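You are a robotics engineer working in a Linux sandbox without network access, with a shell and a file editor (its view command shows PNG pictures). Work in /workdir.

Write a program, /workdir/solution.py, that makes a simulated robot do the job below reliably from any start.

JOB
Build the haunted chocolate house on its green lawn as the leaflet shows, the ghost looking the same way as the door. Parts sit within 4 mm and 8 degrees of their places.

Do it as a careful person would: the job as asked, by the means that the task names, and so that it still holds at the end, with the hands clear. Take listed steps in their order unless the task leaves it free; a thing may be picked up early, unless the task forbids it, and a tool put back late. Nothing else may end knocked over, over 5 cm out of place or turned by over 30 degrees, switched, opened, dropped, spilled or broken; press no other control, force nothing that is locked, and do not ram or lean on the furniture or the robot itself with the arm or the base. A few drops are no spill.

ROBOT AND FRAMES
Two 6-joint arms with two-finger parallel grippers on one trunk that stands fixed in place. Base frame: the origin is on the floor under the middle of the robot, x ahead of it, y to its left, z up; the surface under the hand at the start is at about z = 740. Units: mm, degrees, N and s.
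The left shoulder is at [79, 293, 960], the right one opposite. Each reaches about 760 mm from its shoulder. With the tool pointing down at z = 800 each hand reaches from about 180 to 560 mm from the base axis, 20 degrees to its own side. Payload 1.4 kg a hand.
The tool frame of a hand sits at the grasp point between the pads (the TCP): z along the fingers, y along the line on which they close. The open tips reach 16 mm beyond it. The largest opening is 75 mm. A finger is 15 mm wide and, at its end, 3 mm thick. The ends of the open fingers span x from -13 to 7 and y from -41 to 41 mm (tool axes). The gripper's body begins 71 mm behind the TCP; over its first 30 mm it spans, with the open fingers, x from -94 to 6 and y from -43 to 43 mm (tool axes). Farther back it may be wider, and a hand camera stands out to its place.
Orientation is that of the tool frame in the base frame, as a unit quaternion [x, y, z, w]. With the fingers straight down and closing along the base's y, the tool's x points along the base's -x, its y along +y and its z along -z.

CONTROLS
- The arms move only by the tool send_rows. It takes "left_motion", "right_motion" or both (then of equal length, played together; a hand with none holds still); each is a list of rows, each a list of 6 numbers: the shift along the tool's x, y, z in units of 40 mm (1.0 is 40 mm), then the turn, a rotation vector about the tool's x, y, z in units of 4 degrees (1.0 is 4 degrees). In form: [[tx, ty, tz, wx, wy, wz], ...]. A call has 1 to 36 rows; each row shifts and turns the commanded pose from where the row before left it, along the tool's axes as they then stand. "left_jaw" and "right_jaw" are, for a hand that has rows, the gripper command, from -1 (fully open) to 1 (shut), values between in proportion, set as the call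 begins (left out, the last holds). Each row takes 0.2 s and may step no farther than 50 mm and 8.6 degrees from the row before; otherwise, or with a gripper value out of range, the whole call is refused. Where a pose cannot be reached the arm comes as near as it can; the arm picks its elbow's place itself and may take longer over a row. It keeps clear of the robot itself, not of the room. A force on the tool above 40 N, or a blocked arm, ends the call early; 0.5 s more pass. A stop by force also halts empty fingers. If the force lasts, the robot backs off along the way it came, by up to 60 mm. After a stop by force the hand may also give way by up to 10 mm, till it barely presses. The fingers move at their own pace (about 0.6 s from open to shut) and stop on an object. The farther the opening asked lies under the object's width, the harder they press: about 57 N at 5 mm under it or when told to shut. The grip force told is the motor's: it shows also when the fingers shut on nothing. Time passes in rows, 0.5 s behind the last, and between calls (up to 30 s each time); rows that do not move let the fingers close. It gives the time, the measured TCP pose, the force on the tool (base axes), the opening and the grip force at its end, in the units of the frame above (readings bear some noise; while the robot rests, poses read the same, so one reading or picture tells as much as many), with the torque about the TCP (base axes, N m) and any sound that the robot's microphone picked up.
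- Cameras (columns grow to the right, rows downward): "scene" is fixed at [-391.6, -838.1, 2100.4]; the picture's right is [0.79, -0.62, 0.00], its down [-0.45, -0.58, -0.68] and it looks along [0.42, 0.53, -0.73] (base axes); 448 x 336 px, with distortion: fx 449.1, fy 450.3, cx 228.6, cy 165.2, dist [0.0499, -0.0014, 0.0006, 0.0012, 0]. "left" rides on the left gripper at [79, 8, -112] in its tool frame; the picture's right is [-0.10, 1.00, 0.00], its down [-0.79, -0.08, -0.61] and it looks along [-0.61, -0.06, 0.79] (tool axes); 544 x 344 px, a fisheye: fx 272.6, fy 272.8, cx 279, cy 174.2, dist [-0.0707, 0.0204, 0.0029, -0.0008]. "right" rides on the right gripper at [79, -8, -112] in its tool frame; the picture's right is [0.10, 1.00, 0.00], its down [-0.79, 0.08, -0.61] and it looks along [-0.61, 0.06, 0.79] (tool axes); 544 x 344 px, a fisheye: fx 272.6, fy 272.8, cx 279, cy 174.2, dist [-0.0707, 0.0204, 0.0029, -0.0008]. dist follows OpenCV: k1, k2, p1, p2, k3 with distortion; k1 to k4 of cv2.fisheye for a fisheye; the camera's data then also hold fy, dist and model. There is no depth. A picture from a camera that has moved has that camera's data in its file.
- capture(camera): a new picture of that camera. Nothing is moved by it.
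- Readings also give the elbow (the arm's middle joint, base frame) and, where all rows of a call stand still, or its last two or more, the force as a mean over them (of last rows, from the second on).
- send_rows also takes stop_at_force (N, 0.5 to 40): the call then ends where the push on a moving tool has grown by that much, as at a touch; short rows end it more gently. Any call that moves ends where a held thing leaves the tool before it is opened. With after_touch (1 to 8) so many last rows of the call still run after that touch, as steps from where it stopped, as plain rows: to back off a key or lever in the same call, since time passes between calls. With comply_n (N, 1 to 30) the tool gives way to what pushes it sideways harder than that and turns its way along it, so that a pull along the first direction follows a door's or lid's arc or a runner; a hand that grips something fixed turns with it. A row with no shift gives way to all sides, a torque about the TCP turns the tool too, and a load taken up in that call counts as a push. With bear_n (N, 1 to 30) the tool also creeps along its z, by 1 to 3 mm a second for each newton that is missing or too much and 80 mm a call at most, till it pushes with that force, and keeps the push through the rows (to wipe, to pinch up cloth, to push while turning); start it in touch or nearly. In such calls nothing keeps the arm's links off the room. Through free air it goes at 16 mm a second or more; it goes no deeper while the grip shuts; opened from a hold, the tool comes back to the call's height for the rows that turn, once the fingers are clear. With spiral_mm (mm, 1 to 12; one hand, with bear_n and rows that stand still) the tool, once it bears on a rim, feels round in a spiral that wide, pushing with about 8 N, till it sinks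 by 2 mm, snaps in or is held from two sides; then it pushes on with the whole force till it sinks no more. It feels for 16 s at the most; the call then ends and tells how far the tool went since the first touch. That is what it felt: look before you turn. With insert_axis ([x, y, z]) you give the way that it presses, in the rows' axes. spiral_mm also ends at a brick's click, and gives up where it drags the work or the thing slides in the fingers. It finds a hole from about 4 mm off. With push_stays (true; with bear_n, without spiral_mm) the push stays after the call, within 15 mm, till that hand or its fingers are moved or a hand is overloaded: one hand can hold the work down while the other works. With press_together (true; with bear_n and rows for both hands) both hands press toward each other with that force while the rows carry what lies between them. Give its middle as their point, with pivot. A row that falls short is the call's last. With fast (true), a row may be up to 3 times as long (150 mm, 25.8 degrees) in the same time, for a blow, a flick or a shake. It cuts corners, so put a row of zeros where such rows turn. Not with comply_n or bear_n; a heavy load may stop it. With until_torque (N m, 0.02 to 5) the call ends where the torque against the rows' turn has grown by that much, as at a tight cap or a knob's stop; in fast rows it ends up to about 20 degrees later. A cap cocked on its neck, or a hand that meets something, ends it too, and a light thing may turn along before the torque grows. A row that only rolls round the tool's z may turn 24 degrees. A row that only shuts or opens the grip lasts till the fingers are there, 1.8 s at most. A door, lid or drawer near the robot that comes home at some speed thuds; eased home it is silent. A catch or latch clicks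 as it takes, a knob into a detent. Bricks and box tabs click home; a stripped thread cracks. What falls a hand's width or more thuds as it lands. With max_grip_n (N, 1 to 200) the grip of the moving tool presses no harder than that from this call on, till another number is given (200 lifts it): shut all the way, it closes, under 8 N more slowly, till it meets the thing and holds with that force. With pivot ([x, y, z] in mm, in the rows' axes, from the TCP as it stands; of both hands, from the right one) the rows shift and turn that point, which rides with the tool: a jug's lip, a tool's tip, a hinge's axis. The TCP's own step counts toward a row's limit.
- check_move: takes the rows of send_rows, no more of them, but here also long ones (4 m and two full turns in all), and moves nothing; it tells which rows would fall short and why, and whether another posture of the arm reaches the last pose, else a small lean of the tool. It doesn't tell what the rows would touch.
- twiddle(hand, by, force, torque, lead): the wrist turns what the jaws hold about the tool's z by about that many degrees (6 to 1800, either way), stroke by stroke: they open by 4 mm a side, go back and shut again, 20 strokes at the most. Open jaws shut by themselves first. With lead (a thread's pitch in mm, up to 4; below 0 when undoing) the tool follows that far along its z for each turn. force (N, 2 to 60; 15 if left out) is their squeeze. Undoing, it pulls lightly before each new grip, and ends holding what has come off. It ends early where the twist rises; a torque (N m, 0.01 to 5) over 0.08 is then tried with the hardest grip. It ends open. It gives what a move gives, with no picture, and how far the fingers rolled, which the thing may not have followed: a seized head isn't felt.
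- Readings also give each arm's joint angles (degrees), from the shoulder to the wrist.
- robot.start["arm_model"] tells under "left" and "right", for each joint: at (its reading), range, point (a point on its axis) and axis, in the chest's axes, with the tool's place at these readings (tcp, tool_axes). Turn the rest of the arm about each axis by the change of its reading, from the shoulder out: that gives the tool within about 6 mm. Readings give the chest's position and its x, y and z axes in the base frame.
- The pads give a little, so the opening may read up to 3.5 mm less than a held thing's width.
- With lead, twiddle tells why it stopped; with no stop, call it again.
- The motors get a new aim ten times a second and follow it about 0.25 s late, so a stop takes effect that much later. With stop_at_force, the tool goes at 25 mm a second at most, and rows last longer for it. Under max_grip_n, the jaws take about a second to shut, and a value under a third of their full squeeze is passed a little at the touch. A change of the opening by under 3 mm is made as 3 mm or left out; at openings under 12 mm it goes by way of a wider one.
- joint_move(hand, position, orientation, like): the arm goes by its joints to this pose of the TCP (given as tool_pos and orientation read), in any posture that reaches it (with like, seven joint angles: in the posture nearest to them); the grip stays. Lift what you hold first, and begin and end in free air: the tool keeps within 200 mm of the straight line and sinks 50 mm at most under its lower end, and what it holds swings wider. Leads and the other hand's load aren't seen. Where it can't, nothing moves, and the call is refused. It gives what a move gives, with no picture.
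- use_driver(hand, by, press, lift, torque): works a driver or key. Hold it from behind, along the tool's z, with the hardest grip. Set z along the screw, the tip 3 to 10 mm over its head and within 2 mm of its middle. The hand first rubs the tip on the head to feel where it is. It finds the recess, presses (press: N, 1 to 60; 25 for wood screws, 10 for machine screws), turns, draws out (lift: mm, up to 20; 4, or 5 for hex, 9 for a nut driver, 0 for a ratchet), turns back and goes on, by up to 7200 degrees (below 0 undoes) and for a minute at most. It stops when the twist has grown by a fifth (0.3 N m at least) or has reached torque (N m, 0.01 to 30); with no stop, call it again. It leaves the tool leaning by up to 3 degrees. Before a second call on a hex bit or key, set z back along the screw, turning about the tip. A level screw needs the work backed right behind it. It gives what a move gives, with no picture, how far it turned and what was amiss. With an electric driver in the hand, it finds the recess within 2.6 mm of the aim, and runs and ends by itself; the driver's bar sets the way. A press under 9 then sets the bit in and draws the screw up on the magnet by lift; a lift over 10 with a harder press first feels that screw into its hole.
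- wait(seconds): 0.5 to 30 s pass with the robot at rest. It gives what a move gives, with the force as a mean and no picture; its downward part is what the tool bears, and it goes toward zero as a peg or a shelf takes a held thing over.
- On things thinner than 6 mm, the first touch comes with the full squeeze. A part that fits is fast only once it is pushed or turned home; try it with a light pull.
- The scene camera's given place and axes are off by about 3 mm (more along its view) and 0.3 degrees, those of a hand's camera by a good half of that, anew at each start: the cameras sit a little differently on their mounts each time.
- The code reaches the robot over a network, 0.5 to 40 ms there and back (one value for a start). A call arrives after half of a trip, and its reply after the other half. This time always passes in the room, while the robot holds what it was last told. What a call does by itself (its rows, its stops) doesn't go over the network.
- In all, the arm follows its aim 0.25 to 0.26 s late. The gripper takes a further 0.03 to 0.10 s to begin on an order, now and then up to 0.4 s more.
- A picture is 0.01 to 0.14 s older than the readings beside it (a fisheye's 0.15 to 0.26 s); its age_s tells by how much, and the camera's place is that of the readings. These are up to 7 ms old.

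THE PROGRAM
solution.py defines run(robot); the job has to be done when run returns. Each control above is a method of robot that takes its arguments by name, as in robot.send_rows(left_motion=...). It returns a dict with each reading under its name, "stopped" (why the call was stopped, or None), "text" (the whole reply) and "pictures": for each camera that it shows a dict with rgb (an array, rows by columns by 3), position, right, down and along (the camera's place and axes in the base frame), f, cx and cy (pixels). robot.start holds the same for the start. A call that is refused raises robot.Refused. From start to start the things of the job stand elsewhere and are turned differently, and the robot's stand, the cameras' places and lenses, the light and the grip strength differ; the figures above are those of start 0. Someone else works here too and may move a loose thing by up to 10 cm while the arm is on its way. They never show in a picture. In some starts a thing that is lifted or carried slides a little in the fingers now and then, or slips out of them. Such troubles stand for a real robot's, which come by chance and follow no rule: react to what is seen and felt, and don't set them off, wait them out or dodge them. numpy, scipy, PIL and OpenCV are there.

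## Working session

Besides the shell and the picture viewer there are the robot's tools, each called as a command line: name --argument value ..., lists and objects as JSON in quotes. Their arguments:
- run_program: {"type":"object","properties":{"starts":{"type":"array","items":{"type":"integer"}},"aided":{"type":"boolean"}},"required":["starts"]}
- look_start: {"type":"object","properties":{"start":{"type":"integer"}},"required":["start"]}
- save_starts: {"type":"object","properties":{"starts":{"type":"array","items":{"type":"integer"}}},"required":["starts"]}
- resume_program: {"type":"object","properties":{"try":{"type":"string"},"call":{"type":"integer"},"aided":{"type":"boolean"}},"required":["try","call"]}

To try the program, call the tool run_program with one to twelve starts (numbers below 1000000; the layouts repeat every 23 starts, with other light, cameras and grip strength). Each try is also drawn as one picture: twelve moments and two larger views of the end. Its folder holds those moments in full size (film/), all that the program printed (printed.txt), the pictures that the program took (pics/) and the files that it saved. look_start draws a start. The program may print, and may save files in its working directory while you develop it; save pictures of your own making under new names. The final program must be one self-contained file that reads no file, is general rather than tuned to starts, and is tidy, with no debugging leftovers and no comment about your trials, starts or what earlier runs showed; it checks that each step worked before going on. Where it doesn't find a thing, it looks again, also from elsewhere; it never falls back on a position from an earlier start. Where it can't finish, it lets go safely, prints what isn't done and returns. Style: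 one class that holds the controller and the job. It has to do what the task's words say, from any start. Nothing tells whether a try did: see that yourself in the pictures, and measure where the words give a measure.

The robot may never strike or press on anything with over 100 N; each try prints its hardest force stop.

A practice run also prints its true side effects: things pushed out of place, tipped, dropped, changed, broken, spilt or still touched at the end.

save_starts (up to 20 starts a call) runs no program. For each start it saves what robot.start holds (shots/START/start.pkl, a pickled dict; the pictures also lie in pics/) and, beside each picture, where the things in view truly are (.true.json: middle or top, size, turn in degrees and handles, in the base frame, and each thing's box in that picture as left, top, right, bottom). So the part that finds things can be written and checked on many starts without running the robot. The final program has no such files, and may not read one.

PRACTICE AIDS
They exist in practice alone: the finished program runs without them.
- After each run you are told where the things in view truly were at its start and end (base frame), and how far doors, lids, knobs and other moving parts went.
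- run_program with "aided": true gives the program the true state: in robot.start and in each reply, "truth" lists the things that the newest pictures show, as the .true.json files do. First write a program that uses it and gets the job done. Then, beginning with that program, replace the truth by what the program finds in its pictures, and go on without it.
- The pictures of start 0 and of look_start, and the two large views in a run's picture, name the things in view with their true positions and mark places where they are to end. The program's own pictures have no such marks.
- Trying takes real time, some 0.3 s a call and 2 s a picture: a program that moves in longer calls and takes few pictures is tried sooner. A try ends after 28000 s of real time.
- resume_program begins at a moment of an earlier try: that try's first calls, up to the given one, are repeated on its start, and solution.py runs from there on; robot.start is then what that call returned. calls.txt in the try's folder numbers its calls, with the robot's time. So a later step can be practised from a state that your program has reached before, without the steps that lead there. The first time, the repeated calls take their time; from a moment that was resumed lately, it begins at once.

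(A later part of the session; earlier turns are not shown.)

```bash
cd /workdir && sed -n 196,206p runs/016_start65/printed.txt | cut -c1-200; awk '$11+0>4 || $12+0>4' /tmp/b.txt | head -0; python3 - <<'E'
import re
for f in ('/tmp/a.txt','/tmp/b.txt'):
    for l in open(f):
        m=float(re.search(r' m ([\d.]+)',l).group(1))
        if m>3.5: print(f[-5],l[:150].rstrip())
import pickle,numpy as np
np.set_printoptions(precision=1,suppress=True,linewidth=200)
log=pickle.load(open('runs/016_start65/calls.pkl','rb'))
for c in log:
    if c[0] in (130,131,133): print(c[0],c[3]['text'][:900])
s=pickle.load(open('shots/19/start.pkl','rb'));print(s['arm_model']['right'])
E
```

```text
[129 227.6]   play r 1 gap 38.1 lag [0.1 0.4 0.3] [ 0.  0. -0.] F [0.2, -0.3, -0.3] 
[130 230.3]   play r 10 gap 38.1 lag [ 0.6  0.6 -1.1] [ 0.2  0.  -0. ] F [-0.4, 0.1, -2.0] 
[131 236.4]   play r 17 gap 38.1 lag [ 0.7 -0.5  0.7] [0.2 0.1 0. ] F [-0.6, -0.8, -1.1] 
[132 236.4]   look r lawn:66/151 leaf:53/106 tomb:60/5 tomb:75/8 side:0/31 door:0/10 roof:32/79 towe:62/72 1.9s
[132 236.4]     in hand [ 0.   1.1 -0.4  0.7  0.1 -0.2] sd [0.2 0.2 0.3 0.3 0.2 0.8]
[132 236.4] INSERT tower
[133 239.0]   play r 7 gap 38.1 lag [-0.5  0.7 -0.3] [ 0.3  0.2 -0. ] F [0.7, 1.0, -0.6] 
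[134 239.0]   look r !lawn:29/168 leaf:51/89 tomb:0/9 tomb:20/10 side:0/40 door:0/5 roof:16/85 towe:50/70 2.3s
[134 239.0]     in hand [ 0.   1.1 -0.3  0.7  0.  -0.1] sd [0.2 0.3 0.3 0.3 0.2 0.8]
[134 239.0]     to seat [ 4.8 -5.  14.5 -7.2 -2.  -0.1]
[135 240.6]   play r 2 gap 38.1 lag [-0.5 -0.6 -2.2] [-0.1  0.1  0.1] F [1.3, 1.3, -1.0] 
a 132 r towe 0.83 [10.7  2.4  9.7 -0.1  2.4 -0.3] m 10.7 [33. 60. 24. 78. 88. -3.] [-0.3  1.2  0.2  1.2  1.1 -0. ]
a 134 r towe 0.77 [-19.3   1.5  -6.6   0.1  -2.5  -0.3] m 13.6 [33. 43. 71. 40. 87. -3.] [-0.3  1.1  0.2  1.3  1.1 -0. ]
a 144 r ---- 0.67 [ 1.7  4.7 -2.1  0.9  1.   0.1] m 5.0 [ 41.  10. 130.  27.  68. -62.] [-0.2  1.2  0.2  1.2  1.1 -0. ]
b 132 r ---- 0.52 [ 2.8  3.7 -4.5  0.5  0.8  0.5] m 4.6 [ 45.  13. 125.  32.  75. -59.] [-0.1  1.1  0.3  1.2  1.1  0.1]
b 134 r ---- 0.53 [ 1.9  2.9 -4.8  0.1  0.6  0.3] m 4.3 [ 45.  15. 126.  29.  75. -59.] [-0.   1.   0.4  1.2  1.1  0.1]
b 140 r spir 0.99 [11.6  1.4 13.3 -0.2  3.2 -0. ] m 13.5 [33. 61. 25. 78. 87. -3.] [-0.   1.   0.2  1.3  1.1  0. ]
b 142 r spir 0.99 [-6.9 -1.3 -0.8 -0.2 -0.4  0.1] m 4.2 [33. 41. 70. 42. 87. -3.] [0.  0.9 0.3 1.3 1.1 0. ]
b 144 r spir 0.99 [ 3.7 -0.4  2.4 -0.1  0.8 -0. ] m 4.3 [32. 40. 72. 40. 87. -3.] [0.  0.9 0.3 1.3 1.1 0.1]
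b 197 l ---- 0.73 [ 3.6 -1.7 -7.7  2.2  0.4  0.5] m 9.5 [ 65.  46.  98.  46. 111. -53.] [ 0.   0.9 -0.5  3.3 -0.9  1. ]
130 t: 230.3
left_tool_pos: [152.0, 430.9, 993.2]
left_orientation: [-0.459, 0.888, 0.0, 0.002]
left_contact_force: [0.1, -0.1, -0.4]
left_wrist_torque: [0.01, -0.04, 0.0]
left_finger_gap: 32.3
left_grip_force: 0.1
left_joint angles: [-54.9, -15.0, 0.0, 114.5, 80.3, 89.9, -0.2]
left_elbow: [32.0, 261.0, 1215.0]
right_tool_pos: [313.8, -316.6, 921.5]
right_orientation: [0.602, 0.787, -0.073, 0.115]
right_contact_force: [-0.4, 0.1, -2.0]
right_wrist_torque: [0.0, -0.06, -0.02]
right_finger_gap: 38.1
right_grip_force: 29.1
right_joint angles: [-3.5, -5.4, 0.0, 121.9, 57.0, 104.3, 70.5]
right_elbow: [55.2, -300.2, 1223.1]
right joints allow a turn about the tool's z of: [40.0, -200.0]
chest position: [0.1, 0.2, 959.9]
chest axes: [[1.0, 0.0, 0.0], [0.0, 1.0, 0.0], [0.0, 0.0, 1.0]]
131 t: 236.4
left_tool_pos: [152.1, 430.8, 993.2]
left_orientation: [-0.459, 0.888, 0.0, 0.002]
left_contact_force: [0.8, 0.0, -0.5]
left_wrist_torque: [-0.01, -0.04, 0.01]
left_finger_gap: 32.3
left_grip_force: 0.1
left_joint angles: [-54.9, -15.0, 0.0, 114.5, 80.3, 89.9, -0.2]
left_elbow: [32.0, 261.0, 1215.0]
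right_tool_pos: [493.9, -14.9, 930.3]
right_orientation: [-0.308, 0.939, 0.057, 0.142]
right_contact_force: [-0.6, -0.8, -1.1]
right_wrist_torque: [0.01, 0.01, 0.02]
right_finger_gap: 38.1
right_grip_force: 28.4
right_joint angles: [32.8, 61.8, 0.0, 21.7, 79.2, 87.8, -3.1]
right_elbow: [272.1, -162.9, 1085.0]
right joints allow a turn about the tool's z of: [120.0, -110.0]
chest position: [0.1, 0.2, 959.9]
chest axes: [[1.0, 0.0, 0.0], [0.0, 1.0, 0.0], [0.0, 0.0, 1.0]]
133 t: 239.0
left_tool_pos: [152.0, 430.8, 993.2]
left_orientation: [-0.459, 0.888, 0.0, 0.002]
left_contact_force: [-0.3, 0.9, -0.2]
left_wrist_torque: [0.01, 0.01, 0.01]
left_finger_gap: 32.3
left_grip_force: 0.1
left_joint angles: [-54.9, -15.0, 0.0, 114.5, 80.3, 89.9, -0.2]
left_elbow: [32.0, 261.0, 1215.0]
right_tool_pos: [486.3, -19.1, 866.9]
right_orientation: [-0.304, 0.928, 0.082, 0.2]
right_contact_force: [0.7, 1.0, -0.6]
right_wrist_torque: [-0.02, 0.0, 0.02]
right_finger_gap: 38.1
right_grip_force: 29.2
right_joint angles: [32.6, 43.6, 0.0, 71.1, 40.5, 86.7, -3.0]
right_elbow: [229.9, -191.1, 1151.0]
right joints allow a turn about the tool's z of: [120.0, -110.0]
chest position: [0.1, 0.2, 959.9]
chest axes: [[1.0, 0.0, 0.0], [0.0, 1.0, 0.0], [0.0, 0.0, 1.0]]
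{'at': [27.58, 9.74, 0.0, 91.57, 78.54, 89.78, 27.52], 'range': [[-148.0, 173.0], [-88.0, 118.0], [0.0, 0.0], [2.0, 175.0], [-88.0, 88.0], [2.0, 178.0], [-118.0, 118.0]], 'point': [[60.0, -300.0, -40.9], [77.7, -290.7, 0.0], [77.7, -290.7, 0.0], [117.3, -270.0, 260.2], [340.7, -153.4, 271.0], [375.9, -135.0, 197.1], [340.9, -153.1, 161.7]], 'axis': [[0.0, 0.0, 1.0], [-0.463, 0.8864, 0.0], [0.0, 0.0, 0.0], [-0.463, 0.8864, 0.0], [-0.463, 0.8864, 0.0], [-0.8864, -0.463, -0.0026], [0.0005, 0.0046, -1.0]], 'slides': [False, False, False, False, False, False, False], 'tcp': [296.9, -152.6, 30.7], 'tool_axes': [[-1.0, -0.001, -0.0005], [-0.001, 1.0, 0.0046], [0.0005, 0.0046, -1.0]]}
```

```bash
cd /workdir && export OMP_NUM_THREADS=1 OPENBLAS_NUM_THREADS=1 && sed -i 's/t.support>.45 and t.shown>15 for t in b.things/(t.support>.45 and t.shown>15) or (t.parent is b.lawn and b.lawn.support>.8 and t.kind!="roof") for t in b.things/' col.py && time python3 col.py '016_start19:*8' '016_start65:*8' '016_start42:*8'
```

```text
real	1m11.469s
user	1m9.058s
sys	0m1.954s
```

View /tmp/m.png

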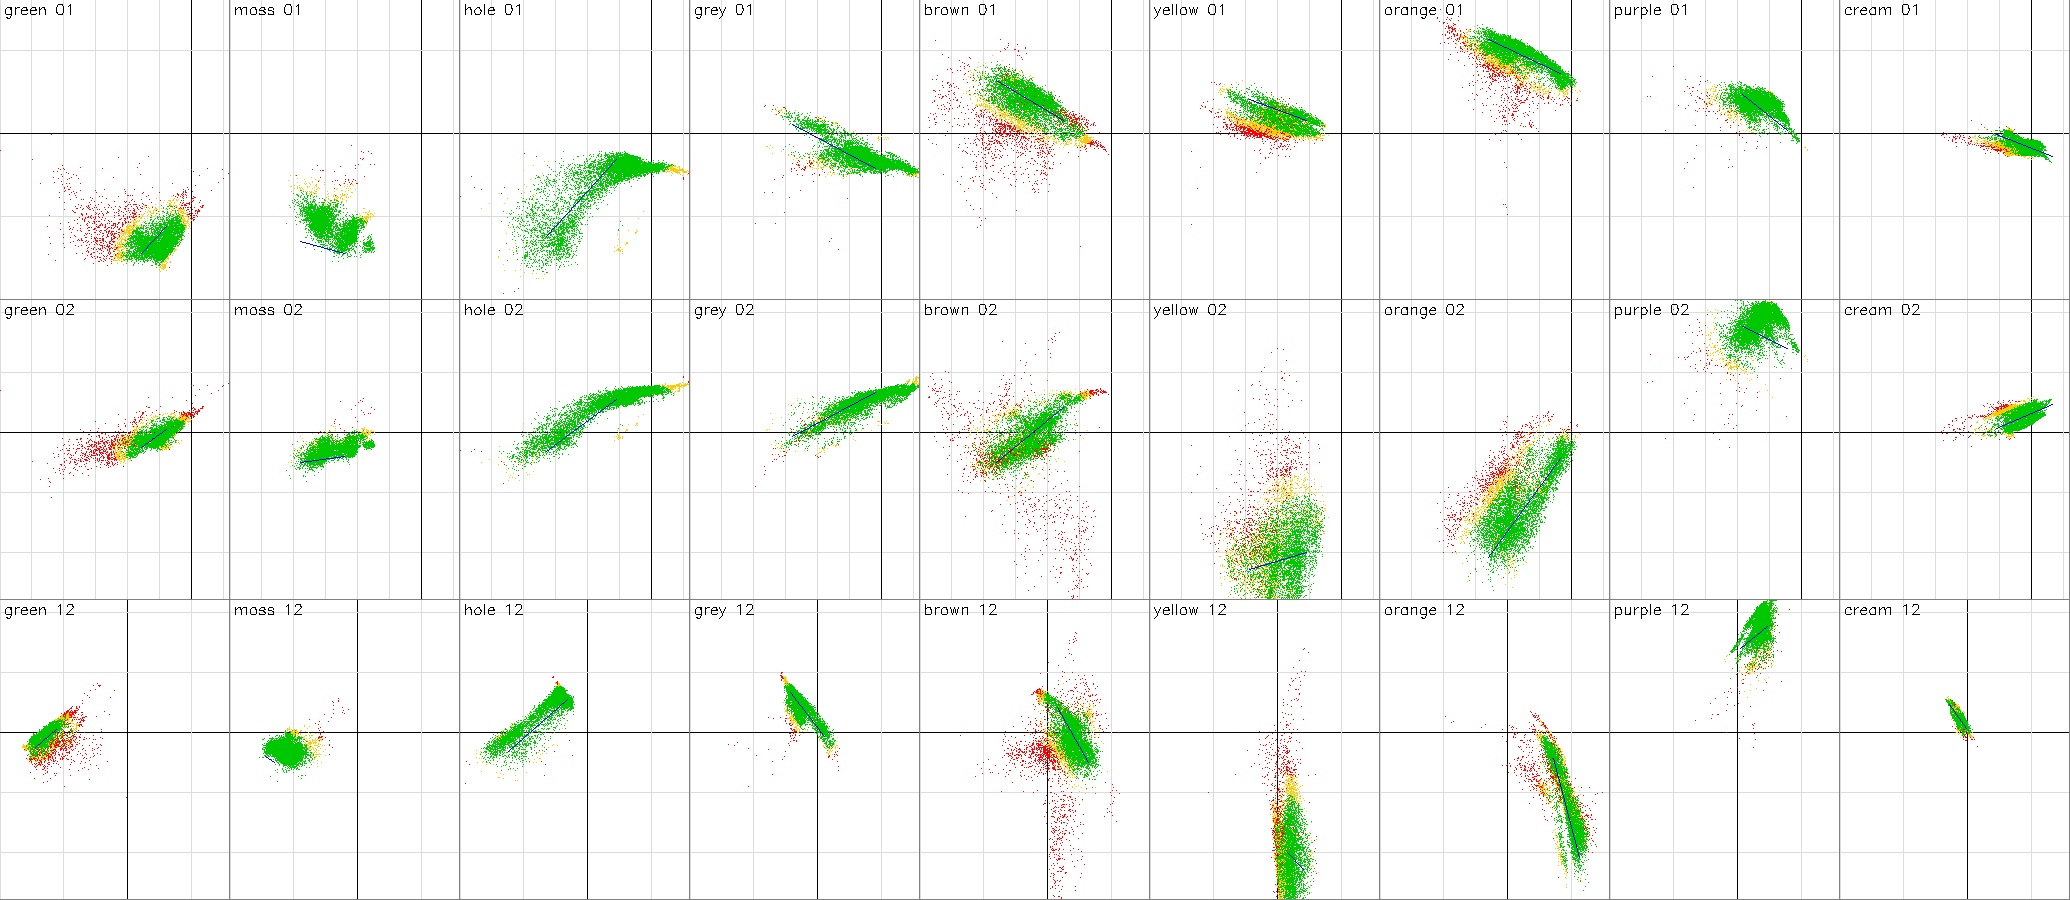

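```bash
cd /workdir && export OMP_NUM_THREADS=1 OPENBLAS_NUM_THREADS=1 && cat > fc.py <<'E'
exec(open('lk.py').read().split("if __name__")[0])
ims=[]
for run,n in (('016_start19',5),('016_start42',5),('016_start65',5),('016_start19',14),('016_start42',14),('016_start65',14)):
    b,arm=load(run,n);view=b.make_view(arm,b.robot.r.pic)
    pose=np.linalg.inv(arm.mount)
    fingers=model(*[(body,'black') for body in gripper_bodies(arm.gap)])
    points,pixels,normals,piece,_=contour(fingers,pose,view.lens,2.0)
    k=6;im=draw(view,k)
    for p,P in zip(pixels,points):
        if P[2]>-45: cv2.circle(im,tuple(((p+.5)*k-.5).round().astype(int)),1,(0,255,0),-1)
    c=int(to_pixels(view.lens,apply(pose,np.zeros(3)))[0][0])
    ims.append(np.hstack([im[130*k:200*k,(c-100)*k:(c-45)*k],im[130*k:200*k,(c+45)*k:(c+100)*k]]));print(arm.hand,arm.gap)
cv2.imwrite('/tmp/m.png',np.vstack([np.hstack(ims[:3]),np.hstack(ims[3:])]))
E
python3 fc.py
```

```text
right 75.0
right 75.1
right 75.1
left 75.0
left 75.1
left 75.1
```

View /tmp/m.png

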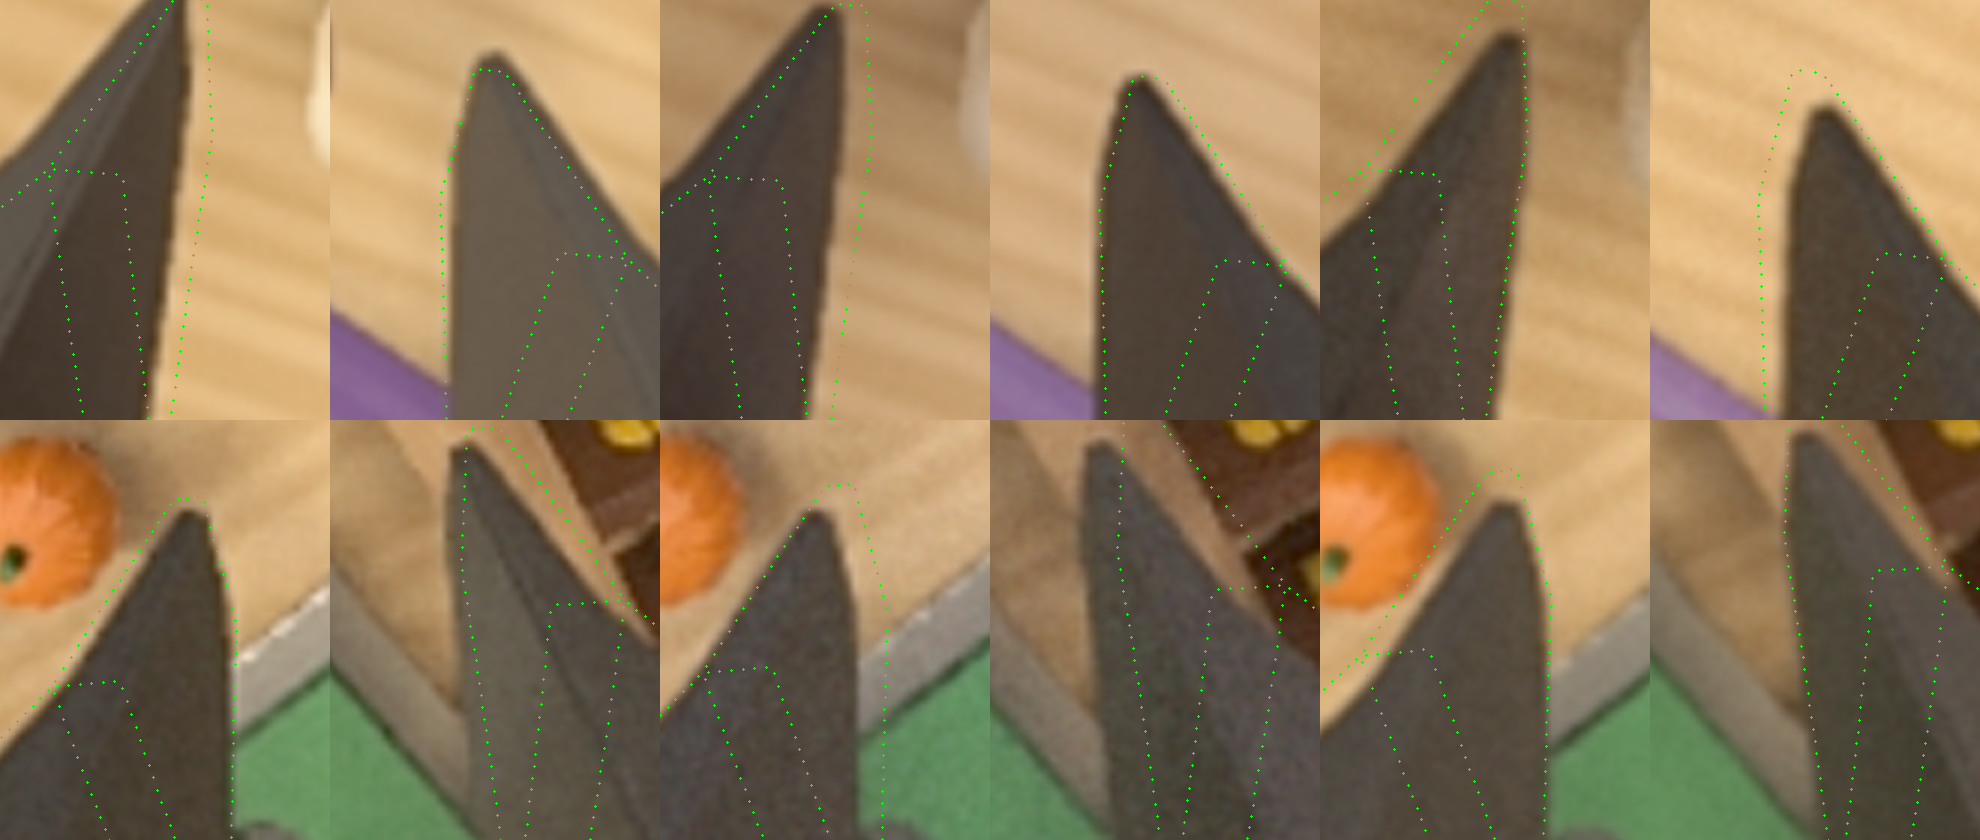

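```bash
cd /workdir && mkdir -p old && cp -r src old/src_c4
python3 - <<'E'
import re
p=open('src/p1.py').read()
def sub(a,b):
    global p
    assert p.count(a)==1,(a,p.count(a))
    p=p.replace(a,b)
sub("LOWER = np.array([-148.0, -88.0, 20.0,","LOWER = np.array([-148.0, -88.0, 24.0,")
sub("'green': ((-0.78, -0.72, -0.13), (-0.40, -0.56, 0.02), (0.15, 0.06, 0.06)),","'green': ((-1.25, -0.70, -0.20), (-0.40, -0.60, 0.02), (0.17, 0.075, 0.06)),")
sub("'yellow': ((-1.45, 0.20, -1.15), (-0.55, 0.08, -1.00), (0.18, 0.05, 0.22)),","'yellow': ((-1.60, 0.18, -1.00), (-0.55, 0.06, -1.05), (0.20, 0.06, 0.24)),")
sub("'brown': ((-1.80, 0.32, -0.25), (-0.75, 0.08, 0.20), (0.20, 0.06, 0.13)),","'brown': ((-1.90, 0.30, -0.25), (-0.70, 0.06, 0.20), (0.22, 0.07, 0.13)),")
sub("""def tab(half_width""","""def gripper_bodies(gap, grow=0.0):
    \"\"\"The gripper's body and its fingers in the tool frame, the two tips last, grown on their outer sides.\"\"\"
    sections = ((-68, -92, 12, 24), (-45, -50, 11, 17), (-15, -27, 9, 6), (16 + grow, -8, 7, 3))
    bodies = [box((-94, 6 + 4 * grow), (-43 - grow, 43 + grow), (-100, -70 + 3 * grow))]
    for pair, side in itertools.product(zip(sections, sections[1:]), (-1, 1)):
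        bodies.append(np.vstack([box((back, front + grow), side * (gap / 2 + np.array([0, thick + grow])), [z])
                                 for z, back, front, thick in pair]))
    return bodies


def dark(bodies):
    return model(*[(body, 'black') for body in bodies])


def tab(half_width""")
a=p.index("def gripper_bodies",p.index("MODELS = {"));b=p.index("def first_hits")
p=p[:a]+p[b:]
sub("""                     (lathe([(2.5, 39), (2.5, 46)], sides=8), 'green')),
""","""                     (lathe([(2.5, 39), (2.5, 46)], sides=8), 'green')),
    'fingertips': dark(gripper_bodies(OPEN)[-2:]),
""")
sub("TABLE = 740.0\n","TABLE, OPEN = 740.0, 75.0\n")
sub("shape = model((corners, 'black'))","shape = dark([corners])")
sub("ROBOT_SLAB = model((box((-80, 165), (-440, 440), (795, 868)), 'black'))","ROBOT_SLAB = dark([box((-80, 165), (-440, 440), (795, 868))])")
sub("LEAFLET_SPACE = model((np.vstack([plate([(250, 0)], -100, 130), plate([(250, 270)], 92, 130)]), 'paper'))","LEAFLET_SPACE = dark([np.vstack([plate([(250, 0)], -100, 130), plate([(250, 270)], 92, 130)])])")
sub("UNSEEN_SPACE = model((box((150, 900), (-700, 800), (TABLE, 875)), 'black'))","UNSEEN_SPACE = dark([box((150, 900), (-700, 800), (TABLE, 875))])")
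sub("UNSEEN_LEAFLET = model((box((640, 1000), (-700, 800), (TABLE, 1010)), 'black'))","UNSEEN_LEAFLET = dark([box((640, 1000), (-700, 800), (TABLE, 1010))])")
sub('''    """How far points lie from the table or the nearest obstacle (a model with its pose), up to FAR."""
    nearest = np.minimum(points[..., 2] - TABLE, FAR)''','''    """How far points lie from the nearest obstacle (a model with its pose), up to FAR."""
    nearest = np.full(points.shape[:-1], FAR)''')
p+='''

def hand_room(tools, gap, obstacles, load=NO_LOAD):
    """The room that the table and the obstacles leave about a hand and its load at each of these poses."""
    points = apply(tools, np.vstack([HAND[:, :3] + HAND[:, 4:] * [0, gap / 2, 0], load]))
    room = np.minimum(distances(obstacles, points), points[..., 2] - TABLE)
    return (room - np.r_[HAND[:, 3], np.zeros(len(load))]).min(-1)


def rim(shape):
    """Points about 15 mm apart round a model's foot."""
    x, y, _ = shape.corners.max(0)
    corners = np.array([(x, y, 0), (-x, y, 0), (-x, -y, 0), (x, -y, 0), (x, y, 0)])
    return np.vstack([np.linspace(a, b, int(length(b - a) / 15) + 2)[1:] for a, b in zip(corners, corners[1:])])


def table_room(obstacles, points):
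    """How far points on the table lie from what stands on it, and from the edge of the work area."""
    (near, far), (right, left) = WORK_AREA
    grid = np.stack(np.meshgrid(np.arange(near, far, 4.0), np.arange(right, left, 4.0), TABLE + np.array([3, 16])), -1)
    room = np.pad(distances(obstacles, grid).min(-1), 1, constant_values=-FAR).astype(np.float32)
    return sample(room, (points[..., :2] - (near, right)) / 4 + 1)
'''
sub("FAR = 70.0\n","WORK_AREA = (170, 800), (-520, 640)\nFAR, NO_LOAD = 70.0, np.zeros((0, 3))\n")
sub("    rim = np.flatnonzero(((slant.prod(1) < 0) | crease) & ~glancing)\n    ends = to_pixels(lens, apply(pose, shape.edges[rim]))\n    counts = np.minimum(length(ends[:, 1] - ends[:, 0]) / spacing * np.where(shape.sharp[rim], 2, 1), 60)","    shown = np.flatnonzero(((slant.prod(1) < 0) | crease) & ~glancing)\n    ends = to_pixels(lens, apply(pose, shape.edges[shown]))\n    counts = np.minimum(length(ends[:, 1] - ends[:, 0]) / spacing * np.where(shape.sharp[shown], 2, 1), 60)")
sub("edge = np.repeat(rim, counts)","edge = np.repeat(shown, counts)")
sub("from scipy.spatial import ConvexHull\n","from scipy import ndimage\nfrom scipy.spatial import ConvexHull\n")
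open('src/p1.py','w').write(p)

p=open('src/p2.py').read()
sub("WORK_AREA = (170, 800), (-520, 640)\n","")
sub("OPEN, GRIP = 75.0, 30.0\n","GRIP, DRAG_GRIP = 30.0, 60.0\n")
sub("""    'lawn': [((45.7, 32, 24), EDGES, 30.4, 0), ((-54, -39.5, 24), FACES, 32, 0)],
""","""    'lawn': [((45.7, 32, 24), EDGES, 30.4, 0), ((-54, -39.5, 24), FACES, 32, 0.3),
             ((84.3, -11.3, 24), (5.7, 185.7), 48.9, 0.3)],
""")
sub("""        self.lawn, self.block, self.leaflet = (self.add_thing(kind) for kind in ('lawn', 'block', 'leaflet'))
""","""        self.lawn, self.block, self.leaflet, self.tips = map(self.add_thing, (*TRAYS, 'leaflet', 'fingertips'))
""")
sub("spread(1, 1, 1.3, 0.15, 0.15, 0.15))","spread(1.4, 1.4, 1.8, 0.17, 0.17, 0.17))")
sub("""    def reset(self, frame, parent, pose, covariance):
        frame.parent, frame.pose = parent, pose
        self.covariance[frame.span] = self.covariance[:, frame.span] = 0
        self.loosen(frame, covariance)
""","""    def renew(self, frame, kept, covariance):
        \"\"\"Keeps a part of a frame's error, given as a matrix, and adds a new one.\"\"\"
        self.covariance[frame.span] = kept @ self.covariance[frame.span]
        self.covariance[:, frame.span] = self.covariance[:, frame.span] @ kept.T
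        self.loosen(frame, covariance)

    def reset(self, frame, parent, pose, covariance):
        frame.parent, frame.pose = parent, pose
        self.renew(frame, np.zeros((6, 6)), covariance)
""")
sub("""        self.covariance[arm.tool.span] *= kept
        self.covariance[:, arm.tool.span] *= kept
        self.loosen(arm.tool, spread(*DRIFT) * (1 - kept ** 2))
""","""        self.renew(arm.tool, kept * np.eye(6), spread(*DRIFT) * (1 - kept ** 2))
""")
sub("""        view = Record(arm=arm, joints=arm.joints, lens=picture, rgb=rgb,
                      gripper=model(*[(body, 'black') for body in gripper_bodies(arm.gap, 2.0)]))
""","""        view = Record(arm=arm, joints=arm.joints, lens=picture, rgb=rgb, gripper=dark(gripper_bodies(arm.gap, 2.0)))
""")
sub("""        return self.select(line, own & free & (colour[1] == colour[2]) & (colour[2] != COLOUR['black']))
""","""        alike = (line.inner == COLOUR['grey']) & (line.outer == COLOUR['hole'])
        return self.select(line, own & free & ~alike & (colour[1] == colour[2]) & (colour[2] != COLOUR['black']))
""")
sub("""    def try_fit(self, view, thing, enough=0.5, slack=None):
        \"\"\"Fits a thing and all that it carries; keeps the result only if enough of the outline is met.\"\"\"
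        memory = self.remember()
        if slack is not None:
            self.loosen(thing, slack)
        support = self.fit(view, self.family(thing))
        if support is None or support < enough:
            self.restore(memory)
        elif thing.kind == 'ghost':
            self.read_face(view, thing)
        return support
""","""    def try_fit(self, view, thing, enough):
        \"\"\"Fits a thing and all that it carries; keeps the result only if enough of the outline is met.\"\"\"
        memory = self.remember()
        support = self.fit(view, self.family(thing))
        if support < enough:
            self.restore(memory)
        return support

    def calibrate(self, view):
        \"\"\"Finds how the camera sits on its hand from the open fingertips in its picture.\"\"\"
        without_tips = Record(**dict(vars(view), gripper=dark(gripper_bodies(OPEN, 2.0)[:-2])))
        self.reset(self.tips, view.arm.tool, np.eye(4), spread(0.7, 0.2, 0.7, 0.3, 0.3, 0.3))
        self.try_fit(without_tips, self.tips, 0.5)
        self.reset(self.tips, None, None, 0.0)
""")
sub("""        if len(line.owner) < 10:
            return None
""","""        if len(line.owner) < 10:
            return 0.0
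""")
sub("met, shown = met + (support or 0) * count, shown + count","met, shown = met + support * count, shown + count")
sub("best = met / (shown + 8), self.remember(), thing.face","best = met / (shown + 8), self.remember()")
sub("(0.0, None, None)","(0.0, None)")
sub("thing.face, thing.missed = best[2], False","thing.missed = False")
open('src/p2.py','w').write(p)
E
cat > fc.py <<'E'
import pickle,sys
src=''.join(open(f'src/{f}.py').read() for f in ('p1','p2','p3','p4','dev'))
exec(src)
class R: Refused=ValueError
out=[];M={}
for st in range(23):
    r=R();r.start=pickle.load(open(f'shots/{st}/start.pkl','rb'));b=Builder(r)
    for arm in b.arms.values():
        view=b.make_view(arm,r.start['pictures'][arm.hand]);view.fits=[];b.calibrate(view)
        d=(arm.camera.pose@np.linalg.inv(arm.mount))[:3,3];out.append(np.r_[d,b.tips.support,b.tips.shown])
        if view.fits:
            line,m,q,left=view.fits[-1]
            for P,l,qq,n in zip(line.points,left,q,line.normals):
                if qq>.12: M.setdefault((int(P[2]//8),'in' if abs(P[1])<37.6 else 'out','back' if P[0]<-7.9 else 'front'),[]).append(l)
out=np.array(out);print(out.T.round(1));print(out.mean(0),out.std(0))
for k in sorted(M): print(k,len(M[k]),'%.2f %.2f'%(np.mean(M[k]),np.std(M[k])))
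E
export OMP_NUM_THREADS=1 OPENBLAS_NUM_THREADS=1; python3 fc.py
```

```text
[[ 0.   2.1  4.6  3.8  1.9 -1.2  3.1  0.1  0.9  1.1  1.3  0.4  2.   0.8  0.8 -0.1 -0.   0.9  1.2 -0.2  2.4  0.  -0.9  0.8  1.3  1.  -1.1  1.   1.  -0.4  2.2  2.1 -0.3 -0.4  3.3 -1.7 -0.4  1.6  2.3
  -2.9 -1.3  1.5 -0.5  0.7  1.1 -1. ]
 [-1.8  0.6  1.5  2.8  1.7  1.6 -1.   1.3 -0.9  1.5  1.6  1.5 -2.8  0.8 -1.   0.9  0.1  1.   0.4  0.2  0.8  0.   1.6 -0.6 -2.6  0.5 -0.9 -0.4 -0.9  0.5  2.2  0.7  3.1  0.   2.1  1.2  3.7 -1.   1.
   1.1 -0.5  0.8  1.7 -0.8  0.1  2.8]
 [ 1.3  0.5 -1.9 -0.5  1.1  4.5  0.2  2.8 -0.3  2.3  4.   1.6  3.2  0.6  0.9  3.7  3.2 -0.8  0.2  3.9  0.4  0.   2.1  1.5  4.3  1.9  2.5  0.4  3.1  2.   1.5 -0.6  2.8  1.3  1.6  5.7  0.2  2.3 -1.1
   2.8  4.6 -0.7  1.1  2.5  3.1  1. ]
 [ 0.9  0.9  0.9  0.9  0.9  0.7  0.9  0.9  0.9  0.9  0.7  0.9  0.9  0.9  0.9  0.9  0.8  0.9  0.9  0.9  1.   0.4  0.8  0.9  0.9  0.8  0.9  1.   0.9  0.9  0.9  1.   1.   0.9  0.9  0.7  0.9  0.9  0.9
   0.8  0.9  0.9  0.9  0.9  0.9  0.9]
 [58.  56.  54.  56.  57.  58.  57.  60.  58.  57.  59.  58.  58.  57.  58.  58.  57.  58.  57.  58.  57.  57.  58.  58.  57.  58.  58.  57.  58.  59.  58.  58.  57.  57.  55.  59.  58.  57.  58.
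  60.  58.  57.  58.  57.  57.  57. ]]
[ 0.8  0.6  1.7  0.9 57.5] [1.5 1.4 1.7 0.1 1.1]
```

```bash
cd /workdir && export OMP_NUM_THREADS=1 OPENBLAS_NUM_THREADS=1; cat >> fc.py <<'E'
exec(open('lk.py').read().split("from PIL")[1].split("if __name__")[0].replace(' import Image','from PIL import Image',1));import glob,json
for run in ('016_start19','016_start42','016_start65'):
  for n in (5,14):
    cam,pic,last,cap=picture(run,n);r=type('R',(),{})();r.start=pickle.load(open('shots/19/start.pkl','rb'));b=Builder(r);arm=b.arms[cam]
    b.calibrate(b.make_view(arm,pic));print(run,cam,(arm.camera.pose@np.linalg.inv(arm.mount))[:3,3],b.tips.support)
E
sed -i 's/^out=np.array(out);print(out.T.round(1));/out=np.array(out);/' fc.py; python3 fc.py; for r in 19 42 65; do grep -A3 "TAKE" runs/016_start$r/printed.txt >/dev/null; awk '/TAKE/{t=$4" "$5" "$6;f=1} /in hand/&&f{print t,$0;f=0}' runs/016_start$r/printed.txt | cut -c1-90; done
```

```text
[ 0.8  0.6  1.7  0.9 57.5] [1.5 1.4 1.7 0.1 1.1]
016_start19 right [-2.8  1.1  2.6] 0.9
016_start19 left [ 2.2  1.  -1.2] 0.896551724137931
016_start42 right [-0.6  1.7  2.1] 0.9830508474576272
016_start42 left [ 1.6  2.  -0.5] 0.9298245614035088
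016_start65 right [ 0.5 -1.3  4. ] 0.7678571428571429
016_start65 left [-0.5  1.1  1.2] 0.9298245614035088
side wall left [28 57.2]     in hand [ 1.  -0.7  0.4  0.2  0.4 -0. ] sd [0.2 0.4 0.5 0.2 0
side wall left [48 92.0]     in hand [ 1.9 -0.6  1.4 -0.3 -0.1 -0.3] sd [0.4 0.5 0.9 0.2 0
moon gable left [66 123.5]     in hand [ 1.7 -0.6 -0.6 -0.2 -0.4 -0. ] sd [0.2 0.6 0.3 0.3
door gable left [84 154.8]     in hand [ 1.6 -0.7 -0.5 -0.5 -0.1 -0.1] sd [0.2 0.5 0.4 0.2
roof right lean [105 194.8]     in hand [ 0.  -1.1  0.3  0.3  0.4  0.3] sd [0.1 0.2 0.1 0.
tower right lean [122 222.7]     in hand [-0.2  0.  -1.7  0.3 -0.4 -0.3] sd [0.2 0.2 0.3 0
spire right lean [140 256.8]     in hand [ 1.7 -1.  -0.1 -0.4  0.1  0.2] sd [0.2 0.4 0.3 0
tombstone left lean [161 298.1]     in hand [ 1.1 -1.5  1.2  0.1 -2.9 -0.1] sd [0.8 0.7 1.
tombstone left lean [181 329.7]     in hand [ 0.7 -0.8  1.8  0.2 -0.1 -0. ] sd [0.7 0.3 0.
pumpkin left lean [201 359.9]     in hand [-4.9 -0.5  0.5  0.  -0.1  0.3] sd [0.4 0.4 0.7 
ghost right lean [224 404.0]     in hand [-0.3 -0.9  1.   0.5  0.2 -0. ] sd [0.2 0.3 0.6 0
side wall left [28 57.0]     in hand [ 6.  -2.2  0.8 -1.8  4.1  0.9] sd [1.2 0.7 4.2 0.5 0
side wall left [58 107.6]     in hand [ 0.8 -2.9  1.1 -0.3  0.1 -0.3] sd [0.4 0.4 1.  0.2 
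moon gable left [76 139.0]     in hand [ 3.8 -2.8 -0.  -0.4 -0.4 -0.4] sd [4.3 1.4 1.1 0.8
door gable left [96 171.4]     in hand [ 1.2 -3.   5.1 -0.1 -1.5  0.1] sd [0.2 0.7 0.3 0.3
roof right lean [117 210.4]     in hand [ 0.8 -1.8  0.1  0.2  0.2  0.3] sd [0.1 0.2 0.2 0.
tower right lean [134 238.3]     in hand [ 0.6 -0.9 -1.   0.4 -0.  -0.2] sd [0.2 0.2 0.3 0
spire right lean [154 272.8]     in hand [ 0.2 -1.5  0.2  0.3 -0.8  0.1] sd [0.3 0.4 0.4 0
tombstone left lean [175 313.0]     in hand [-0.5 -3.  -0.7  0.1  0.   0.1] sd [1.3 0.5 0.
side wall left [28 56.8]     in hand [-2.1  0.2 -0.   0.2  0.7 -0.1] sd [0.2 0.5 0.5 0.2 0
side wall left [48 90.9]     in hand [-2.1  0.1 -0.   0.1 -0.6  0.1] sd [0.4 0.5 0.9 0.2 0
moon gable left [66 122.5]     in hand [-1.1  0.2 -0.5  0.  -0.5 -0.1] sd [0.2 0.6 0.3 0.2
door gable left [96 170.5]     in hand [-0.   0.2  6.3 -0.1 -1.7  0.1] sd [0.2 0.4 0.4 0.2
roof right lean [115 208.6]     in hand [ 0.2  0.6  0.7 -0.1  0.3  0.4] sd [0.1 0.2 0.2 0.
tower right lean [132 236.4]     in hand [ 0.   1.1 -0.4  0.7  0.1 -0.2] sd [0.2 0.2 0.3 0
spire right lean [152 271.8]     in hand [-0.4  0.9 -1.4  0.2 -0.7  0.1] sd [0.3 0.5 0.5 0
tombstone left lean [173 311.9]     in hand [-0.7  0.1 -0.4  0.2 -0.2  0.2] sd [0.7 0.5 0.
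```

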